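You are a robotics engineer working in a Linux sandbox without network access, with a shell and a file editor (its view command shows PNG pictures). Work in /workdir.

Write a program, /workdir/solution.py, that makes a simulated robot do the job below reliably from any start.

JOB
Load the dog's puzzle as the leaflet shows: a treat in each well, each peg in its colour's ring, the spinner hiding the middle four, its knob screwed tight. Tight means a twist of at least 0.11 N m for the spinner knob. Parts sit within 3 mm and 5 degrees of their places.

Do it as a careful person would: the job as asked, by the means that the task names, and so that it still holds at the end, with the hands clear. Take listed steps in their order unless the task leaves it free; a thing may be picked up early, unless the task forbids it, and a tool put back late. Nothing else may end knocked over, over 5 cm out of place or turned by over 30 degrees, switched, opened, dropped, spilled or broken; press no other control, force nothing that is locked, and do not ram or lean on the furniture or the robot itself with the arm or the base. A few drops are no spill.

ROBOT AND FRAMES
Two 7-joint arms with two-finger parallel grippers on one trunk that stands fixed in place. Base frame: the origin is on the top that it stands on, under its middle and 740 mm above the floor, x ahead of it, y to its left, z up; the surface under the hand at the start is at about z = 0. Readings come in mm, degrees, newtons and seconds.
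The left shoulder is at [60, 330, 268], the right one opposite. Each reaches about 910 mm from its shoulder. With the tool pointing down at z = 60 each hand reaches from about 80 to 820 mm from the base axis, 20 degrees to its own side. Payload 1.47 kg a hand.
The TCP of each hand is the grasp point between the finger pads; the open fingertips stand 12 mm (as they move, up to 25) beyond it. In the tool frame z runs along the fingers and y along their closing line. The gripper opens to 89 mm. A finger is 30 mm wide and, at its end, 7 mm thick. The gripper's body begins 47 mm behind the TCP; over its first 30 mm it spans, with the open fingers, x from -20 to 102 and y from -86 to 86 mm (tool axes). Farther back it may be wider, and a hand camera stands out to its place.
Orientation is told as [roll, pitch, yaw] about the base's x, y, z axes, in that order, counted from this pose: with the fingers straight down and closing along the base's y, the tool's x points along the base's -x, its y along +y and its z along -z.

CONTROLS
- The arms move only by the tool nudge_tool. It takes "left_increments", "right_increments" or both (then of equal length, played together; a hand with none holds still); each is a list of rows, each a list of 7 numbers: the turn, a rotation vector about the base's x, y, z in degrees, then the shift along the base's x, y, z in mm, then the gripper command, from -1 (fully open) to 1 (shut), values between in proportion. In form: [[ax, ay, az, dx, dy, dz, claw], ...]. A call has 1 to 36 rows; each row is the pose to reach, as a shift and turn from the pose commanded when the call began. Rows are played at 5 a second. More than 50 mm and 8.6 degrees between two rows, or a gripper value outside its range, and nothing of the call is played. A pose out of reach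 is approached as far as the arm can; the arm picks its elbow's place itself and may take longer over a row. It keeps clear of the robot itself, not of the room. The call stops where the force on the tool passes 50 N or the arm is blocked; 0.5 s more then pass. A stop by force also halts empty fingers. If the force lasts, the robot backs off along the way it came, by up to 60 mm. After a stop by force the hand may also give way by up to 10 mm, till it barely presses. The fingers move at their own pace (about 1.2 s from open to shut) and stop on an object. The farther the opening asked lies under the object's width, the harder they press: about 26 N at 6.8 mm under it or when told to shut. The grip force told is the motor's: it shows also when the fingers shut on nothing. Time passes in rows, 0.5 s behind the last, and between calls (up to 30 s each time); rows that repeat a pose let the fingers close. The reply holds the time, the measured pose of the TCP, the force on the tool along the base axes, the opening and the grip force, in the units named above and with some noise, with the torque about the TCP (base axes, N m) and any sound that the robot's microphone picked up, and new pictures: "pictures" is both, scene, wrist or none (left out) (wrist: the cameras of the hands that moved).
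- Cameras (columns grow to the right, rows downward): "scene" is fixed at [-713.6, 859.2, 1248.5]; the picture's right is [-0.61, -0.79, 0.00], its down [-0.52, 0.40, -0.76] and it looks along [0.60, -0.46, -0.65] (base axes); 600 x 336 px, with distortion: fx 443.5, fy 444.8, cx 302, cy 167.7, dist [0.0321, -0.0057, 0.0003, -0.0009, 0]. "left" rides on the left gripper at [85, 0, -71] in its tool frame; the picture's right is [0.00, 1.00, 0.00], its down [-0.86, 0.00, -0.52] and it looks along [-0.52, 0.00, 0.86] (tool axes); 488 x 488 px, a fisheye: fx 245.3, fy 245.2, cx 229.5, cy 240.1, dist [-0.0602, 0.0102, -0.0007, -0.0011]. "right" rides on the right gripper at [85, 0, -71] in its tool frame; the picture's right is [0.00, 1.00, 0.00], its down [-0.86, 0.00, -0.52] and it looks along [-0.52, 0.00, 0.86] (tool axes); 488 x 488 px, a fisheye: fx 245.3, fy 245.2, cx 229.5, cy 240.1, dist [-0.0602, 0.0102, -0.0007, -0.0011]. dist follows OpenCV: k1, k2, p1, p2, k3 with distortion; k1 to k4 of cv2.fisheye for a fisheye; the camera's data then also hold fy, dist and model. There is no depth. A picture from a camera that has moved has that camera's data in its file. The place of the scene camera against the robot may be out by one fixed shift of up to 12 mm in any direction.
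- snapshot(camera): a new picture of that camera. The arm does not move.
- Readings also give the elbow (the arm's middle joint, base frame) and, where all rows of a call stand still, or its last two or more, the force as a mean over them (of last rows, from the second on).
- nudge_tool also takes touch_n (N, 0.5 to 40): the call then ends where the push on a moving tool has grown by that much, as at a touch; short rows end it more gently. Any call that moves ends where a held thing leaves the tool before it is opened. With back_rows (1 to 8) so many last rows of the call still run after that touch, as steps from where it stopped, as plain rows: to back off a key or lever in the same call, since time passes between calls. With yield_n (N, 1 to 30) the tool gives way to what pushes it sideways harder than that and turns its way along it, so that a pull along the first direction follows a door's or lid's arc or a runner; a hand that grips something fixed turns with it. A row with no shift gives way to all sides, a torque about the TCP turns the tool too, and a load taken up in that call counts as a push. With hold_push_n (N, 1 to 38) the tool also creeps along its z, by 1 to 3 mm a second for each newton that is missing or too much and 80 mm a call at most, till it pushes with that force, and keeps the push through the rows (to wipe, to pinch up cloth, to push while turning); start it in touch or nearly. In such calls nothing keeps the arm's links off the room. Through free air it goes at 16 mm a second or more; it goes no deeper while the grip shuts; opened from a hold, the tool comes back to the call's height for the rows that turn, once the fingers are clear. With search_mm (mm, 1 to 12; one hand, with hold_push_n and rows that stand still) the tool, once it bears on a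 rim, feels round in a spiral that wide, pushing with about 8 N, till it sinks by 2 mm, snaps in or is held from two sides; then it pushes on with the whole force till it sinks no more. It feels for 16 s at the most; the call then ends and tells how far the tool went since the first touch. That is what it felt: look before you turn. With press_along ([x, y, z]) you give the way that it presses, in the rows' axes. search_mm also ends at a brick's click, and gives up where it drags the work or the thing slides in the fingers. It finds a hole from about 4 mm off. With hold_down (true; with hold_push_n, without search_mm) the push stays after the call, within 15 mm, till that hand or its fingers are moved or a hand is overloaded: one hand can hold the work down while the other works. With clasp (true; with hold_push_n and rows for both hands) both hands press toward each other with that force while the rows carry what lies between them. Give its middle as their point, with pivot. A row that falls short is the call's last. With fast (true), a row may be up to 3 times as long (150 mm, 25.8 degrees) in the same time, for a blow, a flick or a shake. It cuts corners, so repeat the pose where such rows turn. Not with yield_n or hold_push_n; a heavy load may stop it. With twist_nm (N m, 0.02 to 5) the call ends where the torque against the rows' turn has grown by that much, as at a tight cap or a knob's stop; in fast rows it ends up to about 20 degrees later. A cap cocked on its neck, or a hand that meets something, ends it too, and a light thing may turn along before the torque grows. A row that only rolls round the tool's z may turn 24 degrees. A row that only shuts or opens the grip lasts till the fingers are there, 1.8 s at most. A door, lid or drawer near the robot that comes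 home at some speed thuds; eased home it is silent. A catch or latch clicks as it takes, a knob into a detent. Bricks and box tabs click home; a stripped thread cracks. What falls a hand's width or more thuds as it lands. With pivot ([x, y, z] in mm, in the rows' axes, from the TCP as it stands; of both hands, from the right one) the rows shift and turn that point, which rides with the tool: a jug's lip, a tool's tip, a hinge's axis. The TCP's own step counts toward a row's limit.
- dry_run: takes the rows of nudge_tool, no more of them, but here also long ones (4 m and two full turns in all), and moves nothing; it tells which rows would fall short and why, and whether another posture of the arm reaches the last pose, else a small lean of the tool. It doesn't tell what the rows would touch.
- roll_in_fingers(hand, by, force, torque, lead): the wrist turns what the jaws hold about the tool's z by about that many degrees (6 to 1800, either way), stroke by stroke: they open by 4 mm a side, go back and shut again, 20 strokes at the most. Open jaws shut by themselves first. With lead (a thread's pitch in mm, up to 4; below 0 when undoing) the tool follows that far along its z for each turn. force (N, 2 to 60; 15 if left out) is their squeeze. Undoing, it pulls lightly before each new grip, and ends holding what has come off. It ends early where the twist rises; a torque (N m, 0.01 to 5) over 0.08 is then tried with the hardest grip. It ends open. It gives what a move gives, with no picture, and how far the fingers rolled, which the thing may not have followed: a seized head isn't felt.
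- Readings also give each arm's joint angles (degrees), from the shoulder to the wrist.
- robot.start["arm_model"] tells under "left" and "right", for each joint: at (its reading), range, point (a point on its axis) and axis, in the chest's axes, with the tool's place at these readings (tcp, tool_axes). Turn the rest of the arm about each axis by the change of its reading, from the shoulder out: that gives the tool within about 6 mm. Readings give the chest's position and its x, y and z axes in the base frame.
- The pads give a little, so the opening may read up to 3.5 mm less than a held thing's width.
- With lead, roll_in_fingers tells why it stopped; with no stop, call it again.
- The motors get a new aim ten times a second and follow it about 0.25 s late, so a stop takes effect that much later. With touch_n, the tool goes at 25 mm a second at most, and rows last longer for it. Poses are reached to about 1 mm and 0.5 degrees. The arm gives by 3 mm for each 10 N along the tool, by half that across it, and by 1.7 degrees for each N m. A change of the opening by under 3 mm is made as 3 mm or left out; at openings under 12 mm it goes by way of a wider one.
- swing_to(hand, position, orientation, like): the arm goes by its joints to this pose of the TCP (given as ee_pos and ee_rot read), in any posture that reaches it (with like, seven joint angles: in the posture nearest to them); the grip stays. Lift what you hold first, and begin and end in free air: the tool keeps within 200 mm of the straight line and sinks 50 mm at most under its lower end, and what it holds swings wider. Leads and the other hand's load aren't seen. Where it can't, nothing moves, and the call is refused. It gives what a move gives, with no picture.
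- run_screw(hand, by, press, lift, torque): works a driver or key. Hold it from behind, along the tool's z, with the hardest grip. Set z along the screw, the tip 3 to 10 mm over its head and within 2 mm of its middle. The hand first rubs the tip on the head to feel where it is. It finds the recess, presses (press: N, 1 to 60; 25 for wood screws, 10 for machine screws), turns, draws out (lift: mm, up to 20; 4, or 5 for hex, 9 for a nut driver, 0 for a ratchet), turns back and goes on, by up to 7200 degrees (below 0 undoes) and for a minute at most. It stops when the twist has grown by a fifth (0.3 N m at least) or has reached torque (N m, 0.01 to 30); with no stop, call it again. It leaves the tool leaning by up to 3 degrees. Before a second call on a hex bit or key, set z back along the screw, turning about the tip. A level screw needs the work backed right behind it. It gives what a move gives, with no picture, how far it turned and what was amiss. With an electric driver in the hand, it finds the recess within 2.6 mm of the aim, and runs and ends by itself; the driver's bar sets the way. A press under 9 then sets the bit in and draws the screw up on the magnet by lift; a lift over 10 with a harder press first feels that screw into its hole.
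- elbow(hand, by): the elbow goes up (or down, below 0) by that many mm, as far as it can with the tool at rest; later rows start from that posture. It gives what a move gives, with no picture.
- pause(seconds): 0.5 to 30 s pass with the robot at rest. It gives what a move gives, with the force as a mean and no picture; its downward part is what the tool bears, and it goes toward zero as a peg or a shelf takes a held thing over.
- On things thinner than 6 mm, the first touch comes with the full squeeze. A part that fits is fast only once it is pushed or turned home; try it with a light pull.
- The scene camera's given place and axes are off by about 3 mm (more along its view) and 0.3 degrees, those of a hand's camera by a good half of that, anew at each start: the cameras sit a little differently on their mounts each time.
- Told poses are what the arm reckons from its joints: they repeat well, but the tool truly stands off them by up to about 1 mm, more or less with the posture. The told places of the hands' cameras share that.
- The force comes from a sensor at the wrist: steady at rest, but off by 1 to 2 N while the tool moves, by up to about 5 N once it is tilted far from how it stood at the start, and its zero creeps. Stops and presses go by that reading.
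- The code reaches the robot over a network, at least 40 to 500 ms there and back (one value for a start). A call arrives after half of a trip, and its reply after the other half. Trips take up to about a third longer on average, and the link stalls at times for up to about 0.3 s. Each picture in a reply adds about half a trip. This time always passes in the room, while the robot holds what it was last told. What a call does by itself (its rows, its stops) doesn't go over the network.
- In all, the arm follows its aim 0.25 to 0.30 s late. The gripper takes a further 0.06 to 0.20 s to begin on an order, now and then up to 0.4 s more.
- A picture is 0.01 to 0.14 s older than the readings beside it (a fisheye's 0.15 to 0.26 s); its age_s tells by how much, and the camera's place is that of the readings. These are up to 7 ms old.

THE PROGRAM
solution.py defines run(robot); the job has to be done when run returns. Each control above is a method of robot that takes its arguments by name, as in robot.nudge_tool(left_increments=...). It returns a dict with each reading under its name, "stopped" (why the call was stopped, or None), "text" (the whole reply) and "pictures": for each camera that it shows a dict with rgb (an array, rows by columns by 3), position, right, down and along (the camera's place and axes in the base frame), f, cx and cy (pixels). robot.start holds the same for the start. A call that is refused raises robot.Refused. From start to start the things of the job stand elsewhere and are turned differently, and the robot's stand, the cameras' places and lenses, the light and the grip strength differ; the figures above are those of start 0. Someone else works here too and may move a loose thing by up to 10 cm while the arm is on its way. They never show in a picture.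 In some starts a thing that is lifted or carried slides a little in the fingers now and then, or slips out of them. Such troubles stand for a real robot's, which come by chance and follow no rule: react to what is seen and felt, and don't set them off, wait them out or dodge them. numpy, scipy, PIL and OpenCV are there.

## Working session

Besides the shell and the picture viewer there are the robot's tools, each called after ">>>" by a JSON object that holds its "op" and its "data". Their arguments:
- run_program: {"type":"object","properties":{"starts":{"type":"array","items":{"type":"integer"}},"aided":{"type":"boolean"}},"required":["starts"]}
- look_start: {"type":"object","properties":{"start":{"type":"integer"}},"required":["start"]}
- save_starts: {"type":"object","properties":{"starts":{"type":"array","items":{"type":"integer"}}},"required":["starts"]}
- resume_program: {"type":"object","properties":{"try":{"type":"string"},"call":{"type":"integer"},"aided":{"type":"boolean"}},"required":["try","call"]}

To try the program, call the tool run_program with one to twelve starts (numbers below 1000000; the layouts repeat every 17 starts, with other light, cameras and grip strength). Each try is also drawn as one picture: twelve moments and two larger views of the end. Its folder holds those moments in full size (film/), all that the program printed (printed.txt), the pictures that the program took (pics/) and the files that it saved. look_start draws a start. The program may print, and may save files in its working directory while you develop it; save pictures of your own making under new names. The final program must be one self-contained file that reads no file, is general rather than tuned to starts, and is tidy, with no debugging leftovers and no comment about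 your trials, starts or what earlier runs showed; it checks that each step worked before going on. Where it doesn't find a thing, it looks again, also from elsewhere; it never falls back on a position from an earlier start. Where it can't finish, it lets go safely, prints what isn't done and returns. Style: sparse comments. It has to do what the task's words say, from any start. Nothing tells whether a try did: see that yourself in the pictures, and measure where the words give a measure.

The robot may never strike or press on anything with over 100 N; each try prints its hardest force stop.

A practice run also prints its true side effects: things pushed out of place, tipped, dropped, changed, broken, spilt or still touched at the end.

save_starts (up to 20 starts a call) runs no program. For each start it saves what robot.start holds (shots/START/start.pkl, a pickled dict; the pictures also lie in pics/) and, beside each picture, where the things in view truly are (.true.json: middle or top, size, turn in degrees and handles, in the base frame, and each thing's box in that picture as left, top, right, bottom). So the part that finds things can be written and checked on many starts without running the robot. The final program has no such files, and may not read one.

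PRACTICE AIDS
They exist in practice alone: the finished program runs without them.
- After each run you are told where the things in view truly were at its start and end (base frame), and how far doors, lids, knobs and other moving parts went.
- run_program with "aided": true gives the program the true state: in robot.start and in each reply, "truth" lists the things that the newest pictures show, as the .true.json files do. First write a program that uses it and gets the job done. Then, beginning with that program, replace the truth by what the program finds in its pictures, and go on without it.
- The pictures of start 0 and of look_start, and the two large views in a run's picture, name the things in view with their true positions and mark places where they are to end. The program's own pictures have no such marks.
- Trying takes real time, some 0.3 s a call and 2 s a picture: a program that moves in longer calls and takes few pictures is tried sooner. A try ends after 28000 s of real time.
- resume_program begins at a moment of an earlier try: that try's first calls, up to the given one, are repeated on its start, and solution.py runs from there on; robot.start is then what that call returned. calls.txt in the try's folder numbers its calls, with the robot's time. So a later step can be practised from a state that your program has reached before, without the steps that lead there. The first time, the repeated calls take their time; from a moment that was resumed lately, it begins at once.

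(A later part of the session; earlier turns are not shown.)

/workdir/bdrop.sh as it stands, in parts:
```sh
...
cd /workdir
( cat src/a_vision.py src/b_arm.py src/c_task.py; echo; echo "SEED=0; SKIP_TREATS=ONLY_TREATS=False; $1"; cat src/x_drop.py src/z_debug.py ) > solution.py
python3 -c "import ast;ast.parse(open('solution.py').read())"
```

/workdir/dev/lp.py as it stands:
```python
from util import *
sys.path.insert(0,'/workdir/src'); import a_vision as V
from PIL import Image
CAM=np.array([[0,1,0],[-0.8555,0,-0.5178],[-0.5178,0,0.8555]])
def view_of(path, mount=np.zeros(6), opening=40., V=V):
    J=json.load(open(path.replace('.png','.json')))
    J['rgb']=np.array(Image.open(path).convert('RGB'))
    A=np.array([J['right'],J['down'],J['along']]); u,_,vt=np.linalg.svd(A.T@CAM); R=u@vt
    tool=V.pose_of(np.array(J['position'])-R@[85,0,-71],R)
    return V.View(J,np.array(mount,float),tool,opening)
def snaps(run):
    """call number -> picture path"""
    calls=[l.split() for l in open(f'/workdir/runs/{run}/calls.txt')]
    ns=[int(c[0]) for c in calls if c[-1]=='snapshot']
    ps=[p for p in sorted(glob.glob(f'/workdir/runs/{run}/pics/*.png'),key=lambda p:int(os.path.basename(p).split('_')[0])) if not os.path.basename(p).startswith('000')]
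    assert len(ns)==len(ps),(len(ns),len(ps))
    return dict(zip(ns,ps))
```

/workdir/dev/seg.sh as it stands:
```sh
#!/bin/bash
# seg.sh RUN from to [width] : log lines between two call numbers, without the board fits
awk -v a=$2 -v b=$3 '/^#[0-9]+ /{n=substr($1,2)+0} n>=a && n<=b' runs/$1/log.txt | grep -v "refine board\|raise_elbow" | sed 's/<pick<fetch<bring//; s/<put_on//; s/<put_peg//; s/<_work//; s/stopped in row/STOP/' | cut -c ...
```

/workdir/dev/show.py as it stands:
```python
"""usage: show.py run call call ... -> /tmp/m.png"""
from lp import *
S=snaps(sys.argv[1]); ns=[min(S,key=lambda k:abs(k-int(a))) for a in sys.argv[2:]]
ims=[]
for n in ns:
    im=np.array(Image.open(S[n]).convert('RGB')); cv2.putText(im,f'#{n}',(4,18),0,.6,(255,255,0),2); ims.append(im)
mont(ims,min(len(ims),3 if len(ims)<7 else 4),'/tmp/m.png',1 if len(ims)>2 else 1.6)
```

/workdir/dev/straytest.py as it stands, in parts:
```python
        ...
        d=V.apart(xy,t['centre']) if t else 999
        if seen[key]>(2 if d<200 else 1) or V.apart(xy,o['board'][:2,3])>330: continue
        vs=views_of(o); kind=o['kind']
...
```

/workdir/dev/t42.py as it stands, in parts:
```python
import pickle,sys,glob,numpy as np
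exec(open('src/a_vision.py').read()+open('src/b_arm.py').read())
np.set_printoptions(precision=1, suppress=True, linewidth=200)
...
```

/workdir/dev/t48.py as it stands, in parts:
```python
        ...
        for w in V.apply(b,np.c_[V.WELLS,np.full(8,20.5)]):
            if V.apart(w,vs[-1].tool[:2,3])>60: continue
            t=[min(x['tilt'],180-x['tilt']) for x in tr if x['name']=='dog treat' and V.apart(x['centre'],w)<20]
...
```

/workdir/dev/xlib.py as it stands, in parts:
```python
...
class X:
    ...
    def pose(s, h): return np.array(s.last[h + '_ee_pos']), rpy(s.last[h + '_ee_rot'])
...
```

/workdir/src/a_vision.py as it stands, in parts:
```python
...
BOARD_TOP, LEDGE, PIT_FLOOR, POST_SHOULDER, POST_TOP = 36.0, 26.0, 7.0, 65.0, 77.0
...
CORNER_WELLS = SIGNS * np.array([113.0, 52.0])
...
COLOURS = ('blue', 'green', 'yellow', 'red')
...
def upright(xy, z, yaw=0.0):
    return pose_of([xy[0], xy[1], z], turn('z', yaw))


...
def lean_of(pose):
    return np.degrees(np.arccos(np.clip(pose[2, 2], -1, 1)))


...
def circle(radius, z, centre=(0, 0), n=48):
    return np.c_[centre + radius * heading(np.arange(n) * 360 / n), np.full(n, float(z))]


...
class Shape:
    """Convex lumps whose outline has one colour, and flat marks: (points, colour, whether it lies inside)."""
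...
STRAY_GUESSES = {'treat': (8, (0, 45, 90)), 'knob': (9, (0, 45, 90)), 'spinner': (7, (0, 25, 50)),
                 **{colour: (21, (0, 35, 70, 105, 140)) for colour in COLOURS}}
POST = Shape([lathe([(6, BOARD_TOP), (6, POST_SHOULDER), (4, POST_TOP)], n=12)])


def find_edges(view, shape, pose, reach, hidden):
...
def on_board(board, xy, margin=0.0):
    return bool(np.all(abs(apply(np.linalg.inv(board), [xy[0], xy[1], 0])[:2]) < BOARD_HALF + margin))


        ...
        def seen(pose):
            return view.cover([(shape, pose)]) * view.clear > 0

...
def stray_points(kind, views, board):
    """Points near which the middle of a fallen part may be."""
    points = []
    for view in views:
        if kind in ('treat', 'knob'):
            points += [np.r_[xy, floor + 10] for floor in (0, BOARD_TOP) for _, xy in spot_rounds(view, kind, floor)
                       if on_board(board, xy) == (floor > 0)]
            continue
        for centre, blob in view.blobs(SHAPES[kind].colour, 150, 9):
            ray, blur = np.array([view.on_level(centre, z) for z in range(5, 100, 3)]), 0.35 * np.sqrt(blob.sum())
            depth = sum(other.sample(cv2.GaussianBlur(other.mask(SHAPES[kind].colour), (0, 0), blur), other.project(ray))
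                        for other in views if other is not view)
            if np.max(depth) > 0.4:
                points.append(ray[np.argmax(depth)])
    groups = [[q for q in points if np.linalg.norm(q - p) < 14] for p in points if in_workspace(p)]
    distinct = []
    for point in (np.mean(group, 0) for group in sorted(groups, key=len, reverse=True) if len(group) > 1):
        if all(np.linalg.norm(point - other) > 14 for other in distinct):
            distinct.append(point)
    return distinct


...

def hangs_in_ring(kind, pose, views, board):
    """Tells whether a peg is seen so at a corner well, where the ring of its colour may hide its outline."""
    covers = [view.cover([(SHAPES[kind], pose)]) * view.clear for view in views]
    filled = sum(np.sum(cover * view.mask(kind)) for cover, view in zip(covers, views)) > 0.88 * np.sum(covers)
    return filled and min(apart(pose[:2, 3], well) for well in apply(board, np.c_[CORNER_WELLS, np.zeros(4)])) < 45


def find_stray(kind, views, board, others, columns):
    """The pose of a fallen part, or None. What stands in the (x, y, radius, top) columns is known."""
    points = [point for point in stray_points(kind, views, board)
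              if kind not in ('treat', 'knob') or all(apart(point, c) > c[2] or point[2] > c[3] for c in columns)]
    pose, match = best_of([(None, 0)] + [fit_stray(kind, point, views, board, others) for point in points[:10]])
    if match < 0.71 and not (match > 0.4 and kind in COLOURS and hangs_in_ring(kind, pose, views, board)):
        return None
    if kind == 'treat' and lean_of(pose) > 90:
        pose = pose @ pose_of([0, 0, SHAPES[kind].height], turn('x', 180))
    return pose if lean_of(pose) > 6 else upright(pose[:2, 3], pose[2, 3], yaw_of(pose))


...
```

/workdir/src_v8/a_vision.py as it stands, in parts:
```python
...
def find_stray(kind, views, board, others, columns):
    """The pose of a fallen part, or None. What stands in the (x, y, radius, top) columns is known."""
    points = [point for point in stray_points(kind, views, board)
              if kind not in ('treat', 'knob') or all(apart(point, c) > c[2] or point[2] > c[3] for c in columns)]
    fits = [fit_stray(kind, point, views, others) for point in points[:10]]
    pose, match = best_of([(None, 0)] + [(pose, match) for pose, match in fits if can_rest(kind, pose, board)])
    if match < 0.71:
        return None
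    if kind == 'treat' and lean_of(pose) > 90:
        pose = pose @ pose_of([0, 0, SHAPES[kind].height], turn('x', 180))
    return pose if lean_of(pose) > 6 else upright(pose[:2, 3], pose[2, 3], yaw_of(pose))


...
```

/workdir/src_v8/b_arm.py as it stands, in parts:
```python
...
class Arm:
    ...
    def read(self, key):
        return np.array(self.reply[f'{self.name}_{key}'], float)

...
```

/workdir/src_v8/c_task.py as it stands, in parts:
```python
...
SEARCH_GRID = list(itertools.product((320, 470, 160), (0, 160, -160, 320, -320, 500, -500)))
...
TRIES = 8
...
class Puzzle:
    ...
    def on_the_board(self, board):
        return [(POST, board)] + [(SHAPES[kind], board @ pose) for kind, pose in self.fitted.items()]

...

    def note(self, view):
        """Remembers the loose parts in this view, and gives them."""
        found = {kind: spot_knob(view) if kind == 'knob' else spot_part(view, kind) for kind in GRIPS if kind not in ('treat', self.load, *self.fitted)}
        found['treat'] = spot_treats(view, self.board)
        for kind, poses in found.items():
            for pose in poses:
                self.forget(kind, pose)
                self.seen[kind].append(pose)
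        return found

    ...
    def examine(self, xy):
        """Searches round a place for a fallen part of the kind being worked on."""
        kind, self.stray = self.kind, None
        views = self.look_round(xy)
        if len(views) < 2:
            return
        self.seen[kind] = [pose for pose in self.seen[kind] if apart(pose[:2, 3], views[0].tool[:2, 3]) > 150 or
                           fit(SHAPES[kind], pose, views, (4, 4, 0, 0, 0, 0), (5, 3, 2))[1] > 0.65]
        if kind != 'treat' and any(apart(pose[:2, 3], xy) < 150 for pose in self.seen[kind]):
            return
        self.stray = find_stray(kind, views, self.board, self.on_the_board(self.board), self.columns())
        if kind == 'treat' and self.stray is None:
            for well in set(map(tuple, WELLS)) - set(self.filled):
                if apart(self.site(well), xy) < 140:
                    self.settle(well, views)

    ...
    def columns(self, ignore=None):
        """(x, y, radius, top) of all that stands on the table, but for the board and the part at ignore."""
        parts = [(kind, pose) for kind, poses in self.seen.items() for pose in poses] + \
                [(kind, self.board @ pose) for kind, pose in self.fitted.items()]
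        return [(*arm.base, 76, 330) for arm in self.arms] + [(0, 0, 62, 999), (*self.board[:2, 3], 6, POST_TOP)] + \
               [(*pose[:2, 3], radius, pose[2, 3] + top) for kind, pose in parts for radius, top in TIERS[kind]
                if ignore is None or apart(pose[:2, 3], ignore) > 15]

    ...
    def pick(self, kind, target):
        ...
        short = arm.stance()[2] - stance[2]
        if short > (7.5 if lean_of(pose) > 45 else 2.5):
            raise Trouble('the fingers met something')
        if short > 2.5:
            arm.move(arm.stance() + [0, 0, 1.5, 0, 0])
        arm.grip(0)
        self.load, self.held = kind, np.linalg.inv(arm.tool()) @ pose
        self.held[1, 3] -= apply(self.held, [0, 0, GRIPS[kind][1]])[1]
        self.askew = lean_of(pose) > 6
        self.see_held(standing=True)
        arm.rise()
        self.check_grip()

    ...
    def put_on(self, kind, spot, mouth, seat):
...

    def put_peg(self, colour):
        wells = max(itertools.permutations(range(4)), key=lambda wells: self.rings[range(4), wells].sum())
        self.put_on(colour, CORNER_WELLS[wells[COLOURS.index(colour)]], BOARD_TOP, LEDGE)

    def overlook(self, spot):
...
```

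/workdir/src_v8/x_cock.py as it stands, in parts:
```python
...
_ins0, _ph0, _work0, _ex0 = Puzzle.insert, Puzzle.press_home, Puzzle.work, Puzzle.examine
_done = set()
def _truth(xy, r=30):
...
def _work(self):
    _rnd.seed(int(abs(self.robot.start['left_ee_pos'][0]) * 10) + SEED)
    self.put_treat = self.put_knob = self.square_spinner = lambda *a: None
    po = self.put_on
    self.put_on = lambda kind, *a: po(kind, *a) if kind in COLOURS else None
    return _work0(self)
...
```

View /tmp/m.png

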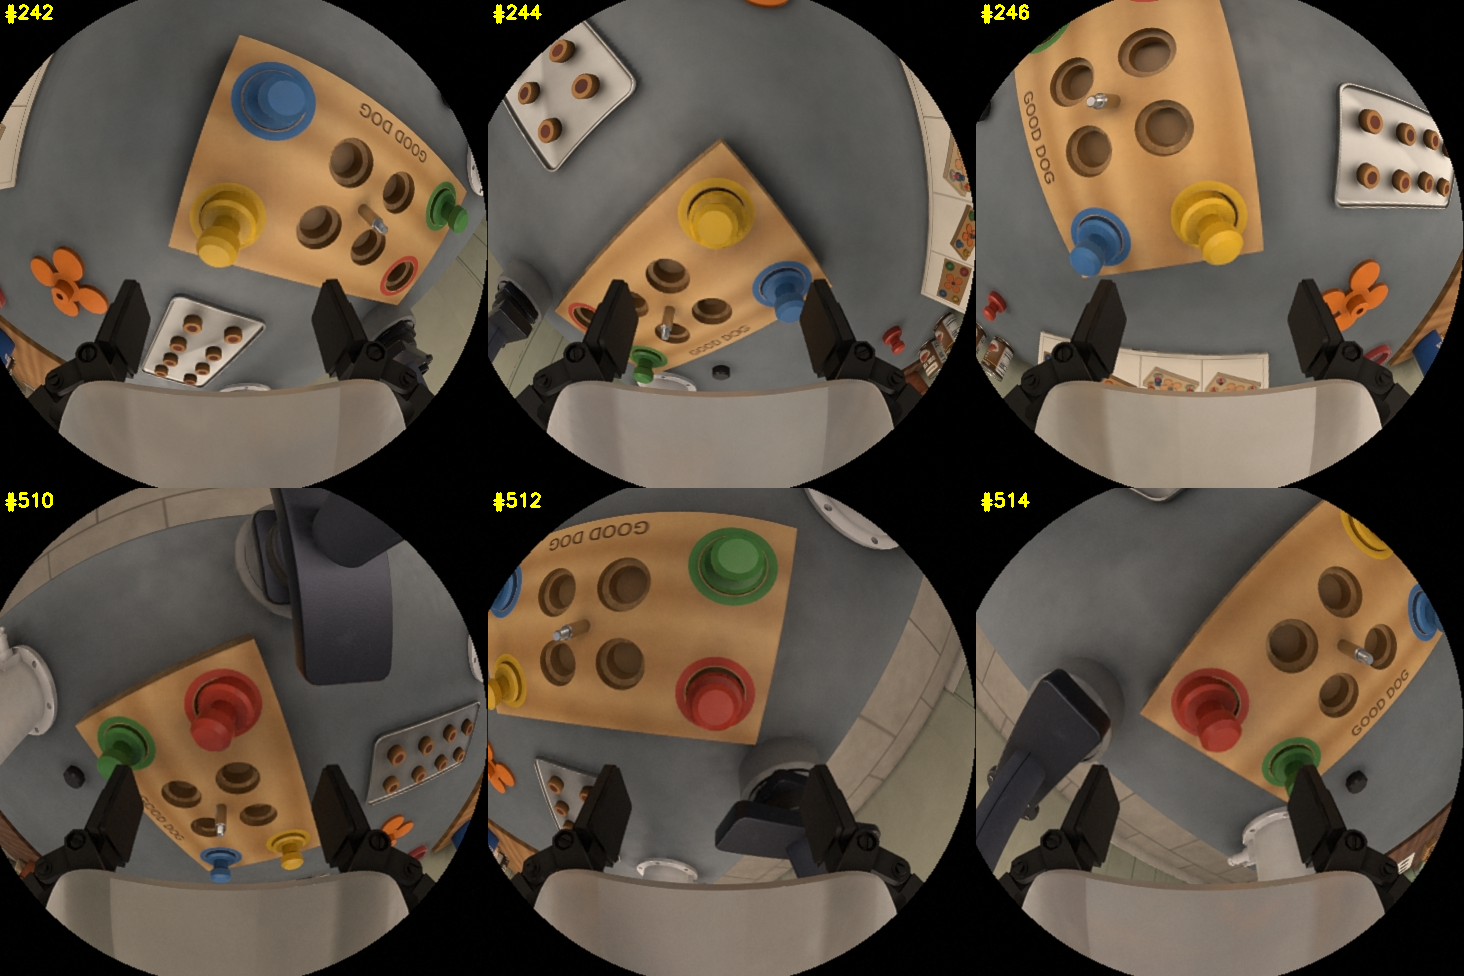

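```bash
cd /workdir; python3 - <<'E'
p='src/a_vision.py'; s=open(p).read()
old=s[s.index("def hangs_in_ring("):s.index("def find_stray(")]
s=s.replace(old,'')
s=s.replace("    if match < 0.71 and not (match > 0.4 and kind in COLOURS and hangs_in_ring(kind, pose, views, board)):","    if match < 0.71:")
s=s.replace("(4, POST_TOP)], n=12)])\n","(4, POST_TOP)], n=12)])\nRING = Shape([circle(31, BOARD_TOP)])\n")
open(p,'w').write(s)
p='src/c_task.py'; s=open(p).read()
s=s.replace("""        self.stray = find_stray(kind, views, self.board, self.on_the_board(self.board), self.columns())
""","""        # A peg's outline does not show against the ring of its own colour.
        ring = [(RING, self.board @ upright(self.ring_of(kind), 0))] if kind in COLOURS else []
        self.stray = find_stray(kind, views, self.board, self.on_the_board(self.board) + ring, self.columns())
""")
s=s.replace("""    def put_peg(self, colour):
        wells = max(itertools.permutations(range(4)), key=lambda wells: self.rings[range(4), wells].sum())
        self.put_on(colour, CORNER_WELLS[wells[COLOURS.index(colour)]], BOARD_TOP, LEDGE)
""","""    def put_peg(self, colour):
        self.put_on(colour, self.ring_of(colour), BOARD_TOP, LEDGE)
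""")
s=s.replace("""    def note(self, view):
""","""    def ring_of(self, colour):
        wells = max(itertools.permutations(range(4)), key=lambda wells: self.rings[range(4), wells].sum())
        return CORNER_WELLS[wells[COLOURS.index(colour)]]

    def note(self, view):
""")
open(p,'w').write(s)
p='src/x_cock.py'; s=open(p).read()
s=s.replace("self.put_treat = self.put_knob = self.square_spinner = lambda *a: None","self.put_knob = self.square_spinner = lambda *a: None\n    pt = self.put_treat\n    self.put_treat = lambda w: pt(w) if abs(w[0]) > 60 else None")
s=s.replace("_done = set()","_done = set(); TRIES = 4; SEARCH_GRID = SEARCH_GRID[:2]")
open(p,'w').write(s)
E
cat src/x_cock.py | tail -12; ( cat src/a_vision.py src/b_arm.py src/c_task.py; echo; echo "SEED=0"; cat src/x_cock.py src/z_debug.py ) > solution.py; python3 -c "import ast;ast.parse(open('solution.py').read())"
```

```text
def _examine(self, xy):
    _ex0(self, xy); s = self.stray
    print(f"Retrying: EXAMINED", None if s is None else ((apply(s, [0, 0, 25.5]) - np.r_[xy, 0]).round(1), round(lean_of(s))), _truth(xy))
def _work(self):
    _rnd.seed(int(abs(self.robot.start['left_ee_pos'][0]) * 10) + SEED)
    self.put_knob = self.square_spinner = lambda *a: None
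    pt = self.put_treat
    self.put_treat = lambda w: pt(w) if abs(w[0]) > 60 else None
    po = self.put_on
    self.put_on = lambda kind, *a: po(kind, *a) if kind in COLOURS else None
    return _work0(self)
Puzzle.insert, Puzzle.press_home, Puzzle.work, Puzzle.examine = _ins, _ph, _work, _examine
```

>>> {"op": "run_program", "data": {"starts": [11,2,30], "aided": true}}

```text
start 11: the program ran to its end; ended at 820 s after 453 calls; force stops 0; side effects: none; picture: runs/031_start11/film.png
truly, at the start (base frame, mm): dog puzzle board middle [345.0, -256.0, 39.0], turned -91.0 degrees; dog treat middle [134.0, 121.0, 12.0], turned -62.0 degrees; dog treat middle [157.0, 71.0, 12.0], turned -62.0 degrees; dog treat middle [188.0, 22.0, 12.0], turned -62.0 degrees; dog treat middle [213.0, -32.0, 12.0], turned -62.0 degrees; dog treat middle [186.0, 147.0, 12.0], turned -62.0 degrees; dog treat middle [209.0, 97.0, 12.0], turned -62.0 degrees; dog treat middle [238.0, 50.0, 12.0], turned -62.0 degrees; dog treat middle [263.0, -2.0, 12.0], turned -62.0 degrees; puzzle peg middle [426.0, -542.0, 26.0], turned -6.0 degrees; puzzle peg middle [310.0, -481.0, 26.0], turned -131.0 degrees; puzzle peg middle [164.0, -261.0, 26.0], turned -141.0 degrees; puzzle peg middle [514.0, -233.0, 26.0], turned 37.0 degrees; clover spinner middle [540.0, 54.0, 14.0], turned -179.0 degrees; spinner knob middle [539.0, -369.0, 10.0], turned 145.0 degrees; leaflet middle [684.0, -265.0, 133.0], turned -90.0 degrees
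truly, at the end (base frame, mm): dog puzzle board middle [345.0, -256.0, 39.0], turned -91.0 degrees; dog treat middle [134.0, 121.0, 12.0], turned -62.0 degrees; dog treat middle [157.0, 71.0, 12.0], turned -62.0 degrees; dog treat middle [398.0, -144.0, 16.0], turned -58.0 degrees; dog treat middle [186.0, 147.0, 12.0], turned -62.0 degrees; dog treat middle [209.0, 97.0, 12.0], turned -62.0 degrees; puzzle peg middle [399.0, -144.0, 52.0], turned -144.0 degrees; puzzle peg middle [396.0, -370.0, 52.0], turned -171.0 degrees; puzzle peg middle [295.0, -143.0, 52.0], turned 63.0 degrees; puzzle peg middle [292.0, -368.0, 52.0], turned -101.0 degrees; clover spinner middle [540.0, 54.0, 14.0], turned -179.0 degrees; spinner knob middle [539.0, -369.0, 10.0], turned 145.0 degrees; juicer auger middle [395.0, 695.0, 38.0], turned -90.0 degrees; lid middle [705.0, 545.0, 126.0], turned -98.0 degrees; leaflet middle [684.0, -265.0, 133.0], turned -90.0 degrees; stoneware jar middle [705.0, 545.0, 61.0], turned -98.0 degrees
#49 not where it was
#57 EXAMINED None []
#143 HARNESS blue let go 6.6 off
#146 it is not seated
#153 EXAMINED (array([-8.3,  0.9, 54.3]), 19) [([-8.0, 1.0, 55.0], 19)]
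#175 EXAMINED None [([0.0, 0.0, 26.0], 0)]
#201 PRESS True [([0.0, 0.0, 52.0], 0)]
#217 HARNESS green let go 5.5 off
#220 it is not seated
#227 EXAMINED (array([-8.4,  3.5, 53.9]), 17) [([-8.0, 4.0, 55.0], 19)]
#261 EXAMINED (array([-5.1, -1.7, 31. ]), 16) [([-5.0, -2.0, 31.0], 17)]
#285 EXAMINED None [([0.0, 0.0, 26.0], 0)]
#308 PRESS True [([0.0, -2.0, 52.0], 0)]
#326 HARNESS yellow let go 7.0 off
#329 it is not seated
#336 EXAMINED (array([-7.2, -3.6, 55.1]), 19) [([-8.0, -3.0, 55.0], 19)]
#358 EXAMINED None [([0.0, 0.0, 26.0], 0)]
#381 PRESS True [([0.0, -0.0, 52.0], 0)]
#397 HARNESS red let go 4.2 off
#400 it is not seated
#407 EXAMINED (array([-0.6, -5.8, 54.2]), 17) [([-1.0, -6.0, 55.0], 19)]
#429 EXAMINED None [([-1.0, 0.0, 26.0], 0)]
#452 PRESS True [([-0.0, -0.0, 52.0], 0)]
#453 The puzzle is loaded.

start 2: the program ran to its end; ended at 922 s after 499 calls; force stops 0; side effects: none; picture: runs/031_start2/film.png
truly, at the start (base frame, mm): dog puzzle board middle [234.0, -97.0, 39.0], turned 15.0 degrees; dog treat middle [202.0, 306.0, 12.0], turned -82.0 degrees; dog treat middle [205.0, 251.0, 12.0], turned -82.0 degrees; dog treat middle [217.0, 194.0, 12.0], turned -82.0 degrees; dog treat middle [221.0, 135.0, 12.0], turned -82.0 degrees; dog treat middle [259.0, 312.0, 12.0], turned -82.0 degrees; dog treat middle [263.0, 257.0, 12.0], turned -82.0 degrees; dog treat middle [273.0, 203.0, 12.0], turned -82.0 degrees; dog treat middle [279.0, 145.0, 12.0], turned -82.0 degrees; puzzle peg middle [533.0, -415.0, 26.0], turned 173.0 degrees; puzzle peg middle [267.0, -352.0, 26.0], turned -4.0 degrees; puzzle peg middle [450.0, -321.0, 26.0], turned 91.0 degrees; puzzle peg middle [487.0, -192.0, 26.0], turned -50.0 degrees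; clover spinner middle [464.0, 210.0, 14.0], turned -131.0 degrees; spinner knob middle [199.0, -305.0, 10.0], turned 91.0 degrees; leaflet middle [686.0, -109.0, 133.0], turned -89.0 degrees
truly, at the end (base frame, mm): dog puzzle board middle [234.0, -97.0, 39.0], turned 15.0 degrees; dog treat middle [202.0, 306.0, 12.0], turned -82.0 degrees; dog treat middle [205.0, 251.0, 12.0], turned -82.0 degrees; dog treat middle [217.0, 194.0, 12.0], turned -82.0 degrees; dog treat middle [259.0, 312.0, 12.0], turned -82.0 degrees; dog treat middle [331.0, -19.0, 16.0], turned 146.0 degrees; puzzle peg middle [533.0, -415.0, 26.0], turned 173.0 degrees; puzzle peg middle [267.0, -352.0, 26.0], turned -4.0 degrees; puzzle peg middle [142.0, -178.0, 55.0], turned 139.0 degrees; puzzle peg middle [357.0, -119.0, 52.0], turned -60.0 degrees; clover spinner middle [464.0, 210.0, 14.0], turned -131.0 degrees; spinner knob middle [199.0, -305.0, 10.0], turned 91.0 degrees; treat tin middle [240.0, 225.0, 5.0], turned -82.0 degrees; dog lead middle [695.0, 376.0, 11.0], turned -75.0 degrees; fruit hopper middle [260.0, 825.0, 23.0], turned -90.0 degrees
#112 HARNESS blue let go 9.7 off
#115 it is not seated
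#122 EXAMINED None [([-7.0, -11.0, 56.0], 23)]
#168 EXAMINED None []
#174 EXAMINED None []
#174 not found
#181 EXAMINED None []
#217 EXAMINED None []
#223 EXAMINED None []
#223 not found
#231 EXAMINED None []
#269 EXAMINED (array([  35.8, -122.3,   56. ]), 24) []
#295 EXAMINED None [([1.0, 0.0, 26.0], 0)]
#319 PRESS True [([-0.0, -0.0, 52.0], 0)]
#337 HARNESS green let go 9.0 off
#340 it is not seated
#348 EXAMINED None [([10.0, -9.0, 55.0], 29)]
#386 EXAMINED None []
#392 EXAMINED None []
#392 not found
#400 EXAMINED None []
#439 EXAMINED None []
#445 EXAMINED None []
#445 not found
#453 EXAMINED None []
#491 EXAMINED None []
#497 EXAMINED None []
#497 not found
#499 Not done: the green peg, the yellow peg, the red peg, the turn of the spinner

start 30: the program ran to its end; ended at 1144 s after 555 calls; force stops 0; side effects: none; picture: runs/031_start30/film.png
truly, at the start (base frame, mm): dog puzzle board middle [275.0, -14.0, 39.0], turned -93.0 degrees; dog treat middle [214.0, 414.0, 12.0], turned -81.0 degrees; dog treat middle [218.0, 359.0, 12.0], turned -81.0 degrees; dog treat middle [231.0, 302.0, 12.0], turned -81.0 degrees; dog treat middle [236.0, 243.0, 12.0], turned -81.0 degrees; dog treat middle [271.0, 421.0, 12.0], turned -81.0 degrees; dog treat middle [276.0, 366.0, 12.0], turned -81.0 degrees; dog treat middle [288.0, 312.0, 12.0], turned -81.0 degrees; dog treat middle [294.0, 254.0, 12.0], turned -81.0 degrees; puzzle peg middle [300.0, -352.0, 26.0], turned 140.0 degrees; puzzle peg middle [142.0, -223.0, 26.0], turned 21.0 degrees; puzzle peg middle [487.0, -87.0, 26.0], turned -72.0 degrees; puzzle peg middle [486.0, 10.0, 26.0], turned 176.0 degrees; clover spinner middle [493.0, 381.0, 14.0], turned 73.0 degrees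; spinner knob middle [422.0, -243.0, 10.0], turned 24.0 degrees; treat tin middle [254.0, 333.0, 5.0], turned -81.0 degrees
truly, at the end (base frame, mm): dog puzzle board middle [192.0, 35.0, 39.0], turned -94.0 degrees; dog treat middle [214.0, 414.0, 12.0], turned -81.0 degrees; dog treat middle [218.0, 359.0, 12.0], turned -81.0 degrees; dog treat middle [231.0, 302.0, 12.0], turned -81.0 degrees; dog treat middle [236.0, 243.0, 12.0], turned -81.0 degrees; puzzle peg middle [252.0, 144.0, 52.0], turned 148.0 degrees; puzzle peg middle [236.0, -81.0, 52.0], turned 63.0 degrees; puzzle peg middle [148.0, 152.0, 52.0], turned 160.0 degrees; puzzle peg middle [133.0, -75.0, 52.0], turned -97.0 degrees; clover spinner middle [493.0, 381.0, 14.0], turned 73.0 degrees; spinner knob middle [422.0, -243.0, 10.0], turned 24.0 degrees; treat tin middle [254.0, 333.0, 5.0], turned -81.0 degrees; can of pet food middle [705.0, -505.0, 55.0], turned -115.0 degrees
#153 HARNESS blue let go 3.1 off
#156 it is not seated
#163 EXAMINED (array([-4.9,  0.3, 55.6]), 12) [([-5.0, 0.0, 56.0], 14)]
#185 EXAMINED None [([-1.0, -1.0, 26.0], 0)]
#208 PRESS True [([0.0, -0.0, 52.0], 0)]
#224 HARNESS green let go 8.3 off
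#227 it is not seated
#243 EXAMINED (array([  5. , -10.9,  55.9]), 22) [([5.0, -10.0, 56.0], 23)]
#266 EXAMINED None [([1.0, 0.0, 26.0], 0)]
#289 PRESS True [([1.0, -0.0, 52.0], 0)]
#292 not where it was
#298 EXAMINED None [([-5.0, -5.0, 26.0], 0)]
#340 HARNESS yellow let go 8.0 off
#343 it is not seated
#351 EXAMINED None [([-7.0, 1.0, 55.0], 19)]
#388 EXAMINED (array([-85.1, -81.4,  55. ]), 19) []
#411 EXAMINED None [([0.0, -1.0, 26.0], 0)]
#437 PRESS True [([1.0, 1.0, 52.0], 0)]
#455 HARNESS red let go 5.3 off
#458 it is not seated
#465 EXAMINED None [([2.0, 6.0, 55.0], 18)]
#504 EXAMINED (array([-69.2, 146.3,  54.2]), 16) []
#527 EXAMINED None [([0.0, -1.0, 26.0], 0)]
#554 PRESS True [([1.0, -1.0, 52.0], 0)]
#555 The puzzle is loaded.
```

```bash
cd /workdir; for x in "031_start2 115 123" "031_start2 340 349" "031_start30 343 352" "031_start30 458 466"; do dev/seg.sh $x 130 | grep -v "let_go"; echo; done; cd dev; python3 show.py 031_start2 118 120 122 344 346 348
```

```text
#117 t171.0 l travel<look_round<examine<_examine<recover  p[362.2, -110.8, 144.9] r[0.0, 0.0, 4.8] F[-0.5, 0.1, 0.2] T-0.01 w88.8/
#119 t176.4 l travel<look_round<examine<_examine<recover  p[362.2, -111.2, 144.9] r[0.2, 0.1, 124.3] F[-0.6, 0.2, 0.1] T0.0 w88.8/
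#121 t181.9 l travel<look_round<examine<_examine<recover  p[361.2, -111.0, 145.0] r[-0.1, 0.0, -115.7] F[-0.3, 0.2, 0.1] T-0.01 w8
   stray blue from [ 356.39 -117.97   43.  ] mid [ 358.88 -123.33   56.4 ] lean 36 low 22.9 m0.60
Retrying: EXAMINED None [([-7.0, -11.0, 56.0], 23)]
#123 t190.8 l travel<survey<find<pick<fetch  p[330.0, 330.1, 259.7] r[0.0, 0.0, 20.3] F[-0.5, 0.1, 0.2] T-0.01 w88.8/0.1 J3=-44.8 

#342 t599.4 r travel<park<use<look_round<examine  p[319.8, -449.8, 260.2] r[-0.1, -0.1, -44.9] F[-0.5, 0.0, -0.3] T0.01 w55.7/0.0 
#343 t604.3 l travel<look_round<examine<_examine<recover  p[130.5, -169.2, 145.1] r[0.1, -0.1, -21.9] F[-0.3, 0.1, -0.3] T0.01 w88
#345 t609.5 l travel<look_round<examine<_examine<recover  p[131.3, -168.7, 145.0] r[0.1, -0.1, 98.1] F[-0.3, 0.2, 0.2] T0.0 w88.8/
#347 t614.6 l travel<look_round<examine<_examine<recover  p[131.8, -168.5, 145.1] r[0.1, -0.1, -141.7] F[-0.3, 0.3, 0.2] T0.0 w88.
   stray green from [ 138.22 -175.38   41.  ] none
Retrying: EXAMINED None [([10.0, -9.0, 55.0], 29)]
#349 t622.7 l travel<survey<find<pick<fetch  p[329.6, 330.0, 259.8] r[-0.1, 0.0, 20.1] F[-0.3, 0.3, 0.3] T0.0 w88.8/0.2 J3=-41.6 

#345 t675.6 r travel<park<use<look_round<examine  p[319.3, -450.1, 259.9] r[0.0, 0.0, -44.9] F[0.2, -0.3, -0.2] T0.0 w55.7/0.1 J3=
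#346 t680.3 l travel<look_round<examine<_examine<recover  p[242.4, -82.0, 145.2] r[0.2, -0.1, -6.2] F[-0.6, -0.6, 0.4] T0.0 w88.8/
#348 t686.3 l travel<look_round<examine<_examine<recover  p[242.5, -81.3, 144.8] r[-0.1, 0.1, 113.8] F[-0.5, -0.3, 0.4] T0.01 w88.
#350 t692.6 l travel<look_round<examine<_examine<recover  p[242.5, -81.2, 145.3] r[0.0, 0.1, -126.2] F[-0.6, -0.8, 0.4] T0.0 w88.8
   stray yellow from [234.86 -81.33  35.  ] none
Retrying: EXAMINED None [([-7.0, 1.0, 55.0], 19)]
#352 t701.9 l travel<survey<find<pick<fetch  p[329.7, 330.5, 259.9] r[-0.3, 0.0, 20.2] F[-0.4, -0.9, 0.4] T0.0 w88.8/0.1 J3=-43.3 

#460 t929.3 r travel<look_round<examine<_examine<recover  p[250.2, 139.3, 144.6] r[-0.1, 0.2, -7.0] F[0.2, -0.3, -0.4] T0.01 w88.8
#462 t935.6 r travel<look_round<examine<_examine<recover  p[250.2, 139.0, 144.7] r[0.0, 0.0, -127.3] F[0.1, -0.3, -0.3] T0.0 w88.8
#464 t941.9 r travel<look_round<examine<_examine<recover  p[251.1, 138.5, 144.6] r[-0.1, -0.1, 113.0] F[0.2, -0.4, -0.2] T0.0 w88.
   stray red from [249.35 140.58  38.  ] none
Retrying: EXAMINED None [([2.0, 6.0, 55.0], 18)]
#466 t951.4 r travel<park<use<survey<find  p[320.1, -450.7, 260.1] r[0.2, 0.2, -44.9] F[0.3, -0.3, -0.4] T0.0 w88.8/0.1 J3=-47.4  
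```

View /tmp/m.png

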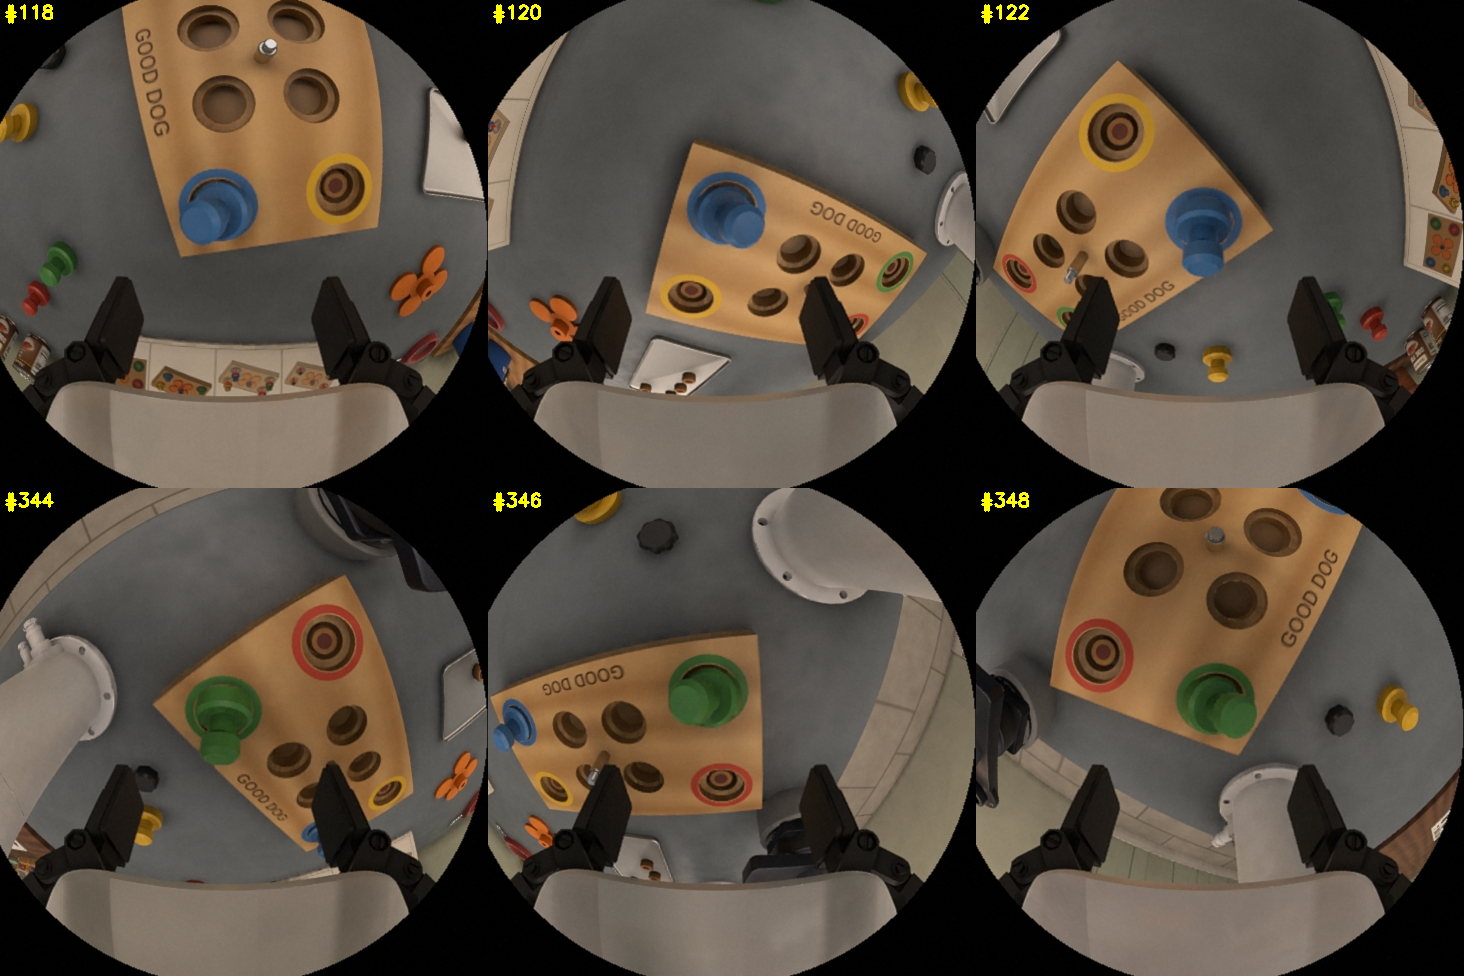

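```bash
cd /workdir; python3 - <<'E'
p='src/a_vision.py'; s=open(p).read()
s=s.replace("""            if np.max(depth) > 0.4:
                points.append(ray[np.argmax(depth)])
""","""            if np.max(depth) > 0.4:
                point = ray[np.argmax(depth)]
                points.append(np.maximum(point, [-np.inf, -np.inf, BOARD_TOP + 15]) if kind in COLOURS and on_board(board, point) else point)
""")
open(p,'w').write(s)
p='dev/straytest.py'; s=open(p).read()
s=s.replace("if seen[key]>(2 if d<200 else 1) or","if d>130 or seen[key]>2 or")
open(p,'w').write(s)
E
cd dev; python3 strayset.py 030_start11 030_start2 030_start30 031_start11 031_start2 031_start30 >/dev/null; sed -i 's/if V.apart/if V.apart/' straytest.py; python3 straytest.py 31 | cut -c6-200
```

```text
11 45 blue d36 pt[ 294. -368.   51.] err 1.4 lean 17/19 low 23 m1.00 fill 0.94
11 123 blue d62 pt[ 294. -368.   51.] err 1.3 lean 17/19 low 23 m1.00 fill 0.96
11 211 blue d36 pt[ 294. -367.   51.] err 2.9 lean 10/19 low 24 m1.00 fill 0.90
11 286 blue d62 pt[ 294. -369.   51.] err 2.4 lean 15/19 low 23 m1.00 fill 0.94
2 33 blue d23 pt[ 353. -126.   51.] err 1.2 lean 74/73 low 17 m1.00 fill 0.90
2 114 green d23 pt[ 144. -179.   51.] err 0.6 lean 75/73 low 17 m0.97 fill 0.94
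2 241 yellow d5 pt[332. -18.  51.] err 0.5 lean 19/19 low 25 m1.00 fill 0.99
2 277 yellow d21 pt[331. -18.  51.] err 0.7 lean 18/19 low 25 m0.94 fill 0.99
2 429 yellow d110 pt[331. -18.  51.] err 3.2 lean 24/19 low 22 m1.00 fill 0.98
2 509 red d7 pt[111. -74.  51.] err 1.2 lean 19/19 low 23 m1.00 fill 0.98
2 660 red d91 pt[112. -74.  51.] err 1.2 lean 21/19 low 22 m0.98 fill 0.97
30 55 blue d8 pt[ 218. -123.   51.] err 0.6 lean 21/22 low 24 m0.97 fill 0.95
30 111 blue d114 pt[ 219. -126.   51.] err 3.4 lean 20/22 low 26 m0.48 fill 0.96
30 221 blue d65 pt[ 218. -123.   51.] err 2.3 lean 15/22 low 24 m0.87 fill 0.89
30 301 blue d113 pt[ 218. -124.   51.] err 0.8 lean 19/22 low 24 m1.00 fill 0.94
30 420 blue d65 pt[ 218. -123.   51.] err 2.3 lean 17/22 low 23 m1.00 fill 0.90
30 570 blue d12 pt[ 218. -123.   51.] err 0.8 lean 22/22 low 24 m1.00 fill 0.95
11 148 blue d37 pt[ 294. -369.   51.] err 1.4 lean 19/19 low 22 m1.00 fill 0.95
11 222 green d9 pt[ 297. -142.   51.] err 1.7 lean 17/19 low 23 m1.00 fill 0.97
11 256 green d5 pt[176. -81.  23.] err 0.6 lean 16/17 low 0 m0.87 fill 0.96
11 331 yellow d8 pt[ 395. -369.   51.] err 1.4 lean 22/19 low 23 m0.86 fill 0.99
11 402 red d6 pt[ 399. -142.   51.] err 1.2 lean 17/19 low 23 m1.00 fill 0.97
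2 117 blue d13 pt[ 356. -118.   51.] err 0.6 lean 25/23 low 24 m1.00 fill 0.95
2 163 blue d127 pt[ 360. -121.   51.] err 1.0 lean 20/23 low 24 m1.00 fill 0.94
2 212 blue d127 pt[ 358. -118.   51.] err 0.7 lean 21/23 low 24 m0.64 fill 0.96
2 343 green d14 pt[ 138. -176.   51.] err 0.5 lean 28/29 low 22 m1.00 fill 0.97
30 158 blue d5 pt[135. -76.  51.] err 1.0 lean 11/14 low 26 m0.97 fill 0.91
30 238 green d12 pt[148. 152.  51.] err 0.3 lean 22/23 low 24 m0.98 fill 0.98
30 346 yellow d7 pt[235. -82.  51.] err 1.8 lean 7/19 low 27 m0.61 fill 0.90
30 383 yellow d118 pt[234. -81.  51.] err 1.4 lean 18/19 low 23 m0.94 fill 0.90
30 460 red d6 pt[249. 141.  51.] err 2.1 lean 11/18 low 25 m0.64 fill 0.86
```

```bash
cd /workdir; sed -i 's/(21, (0, 35, 70, 105, 140))/(21, (0, 20, 40, 70, 105, 140))/' src/a_vision.py; cd dev; time python3 straytest.py 31 | cut -c6-200 | awk '{print $1,$2,$3,$4,$(NF-8),$(NF-7),$(NF-6),$(NF-5),$(NF-2)}' | column -c 200
```

```text
bash: column: command not found

real	0m29.514s
user	0m29.712s
sys	0m0.084s
```

```bash
cd /workdir/dev; python3 straytest.py 31 | cut -c6-200 | awk '{print $1,$2,$3,$4,$(NF-7),$(NF-5),$(NF-2)}' | paste - - -
```

```text
11 45 blue d36 4.8 1/19 m1.00	11 123 blue d62 1.3 17/19 m1.00	11 211 blue d36 2.9 10/19 m1.00
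11 286 blue d62 2.5 15/19 m1.00	2 33 blue d23 1.2 74/73 m1.00	2 114 green d23 0.6 75/73 m0.97
2 241 yellow d5 0.5 19/19 m1.00	2 277 yellow d21 0.9 18/19 m0.95	2 429 yellow d110 3.5 25/19 m1.00
2 509 red d7 1.2 19/19 m1.00	2 660 red d91 1.1 22/19 m1.00	30 55 blue d8 0.5 20/22 m0.97
30 111 blue d114 3.3 21/22 m0.48	30 221 blue d65 2.5 17/22 m0.90	30 301 blue d113 0.7 20/22 m1.00
30 420 blue d65 2.1 17/22 m1.00	30 570 blue d12 0.8 22/22 m1.00	11 148 blue d37 1.4 19/19 m1.00
11 222 green d9 1.7 17/19 m1.00	11 256 green d5 0.6 16/17 m0.86	11 331 yellow d8 1.4 21/19 m0.93
11 402 red d6 1.1 17/19 m1.00	2 117 blue d13 0.7 25/23 m1.00	2 163 blue d127 0.8 20/23 m1.00
2 212 blue d127 5.1 52/23 m0.54	2 343 green d14 0.5 29/29 m1.00	30 158 blue d5 1.2 10/14 m0.97
30 238 green d12 0.4 22/23 m0.98	30 346 yellow d7 2.3 7/19 m0.70	30 383 yellow d118 1.8 16/19 m0.96
30 460 red d6 1.4 16/18 m0.70		
```

```bash
cd /workdir; python3 - <<'E'
p='src/c_task.py'; s=open(p).read()
s=s.replace("        self.askew = lean_of(pose) > 6\n","        self.askew = lean_of(pose) > 6 or kind in COLOURS and on_board(self.board, pose[:2, 3])\n")
open(p,'w').write(s)
p='src/a_vision.py'; s=open(p).read()
s=s.replace("""                point = ray[np.argmax(depth)]
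                points.append(np.maximum(point, [-np.inf, -np.inf, BOARD_TOP + 15]) if kind in COLOURS and on_board(board, point) else point)
""","""                x, y, z = ray[np.argmax(depth)]
                points.append(np.array([x, y, max(z, BOARD_TOP + 15) if kind in COLOURS and on_board(board, (x, y)) else z]))
""")
open(p,'w').write(s)
E
( cat src/a_vision.py src/b_arm.py src/c_task.py; echo; echo "SEED=0"; cat src/x_cock.py src/z_debug.py ) > solution.py; python3 -c "import ast;ast.parse(open('solution.py').read())"
```

```text
(no output)
```

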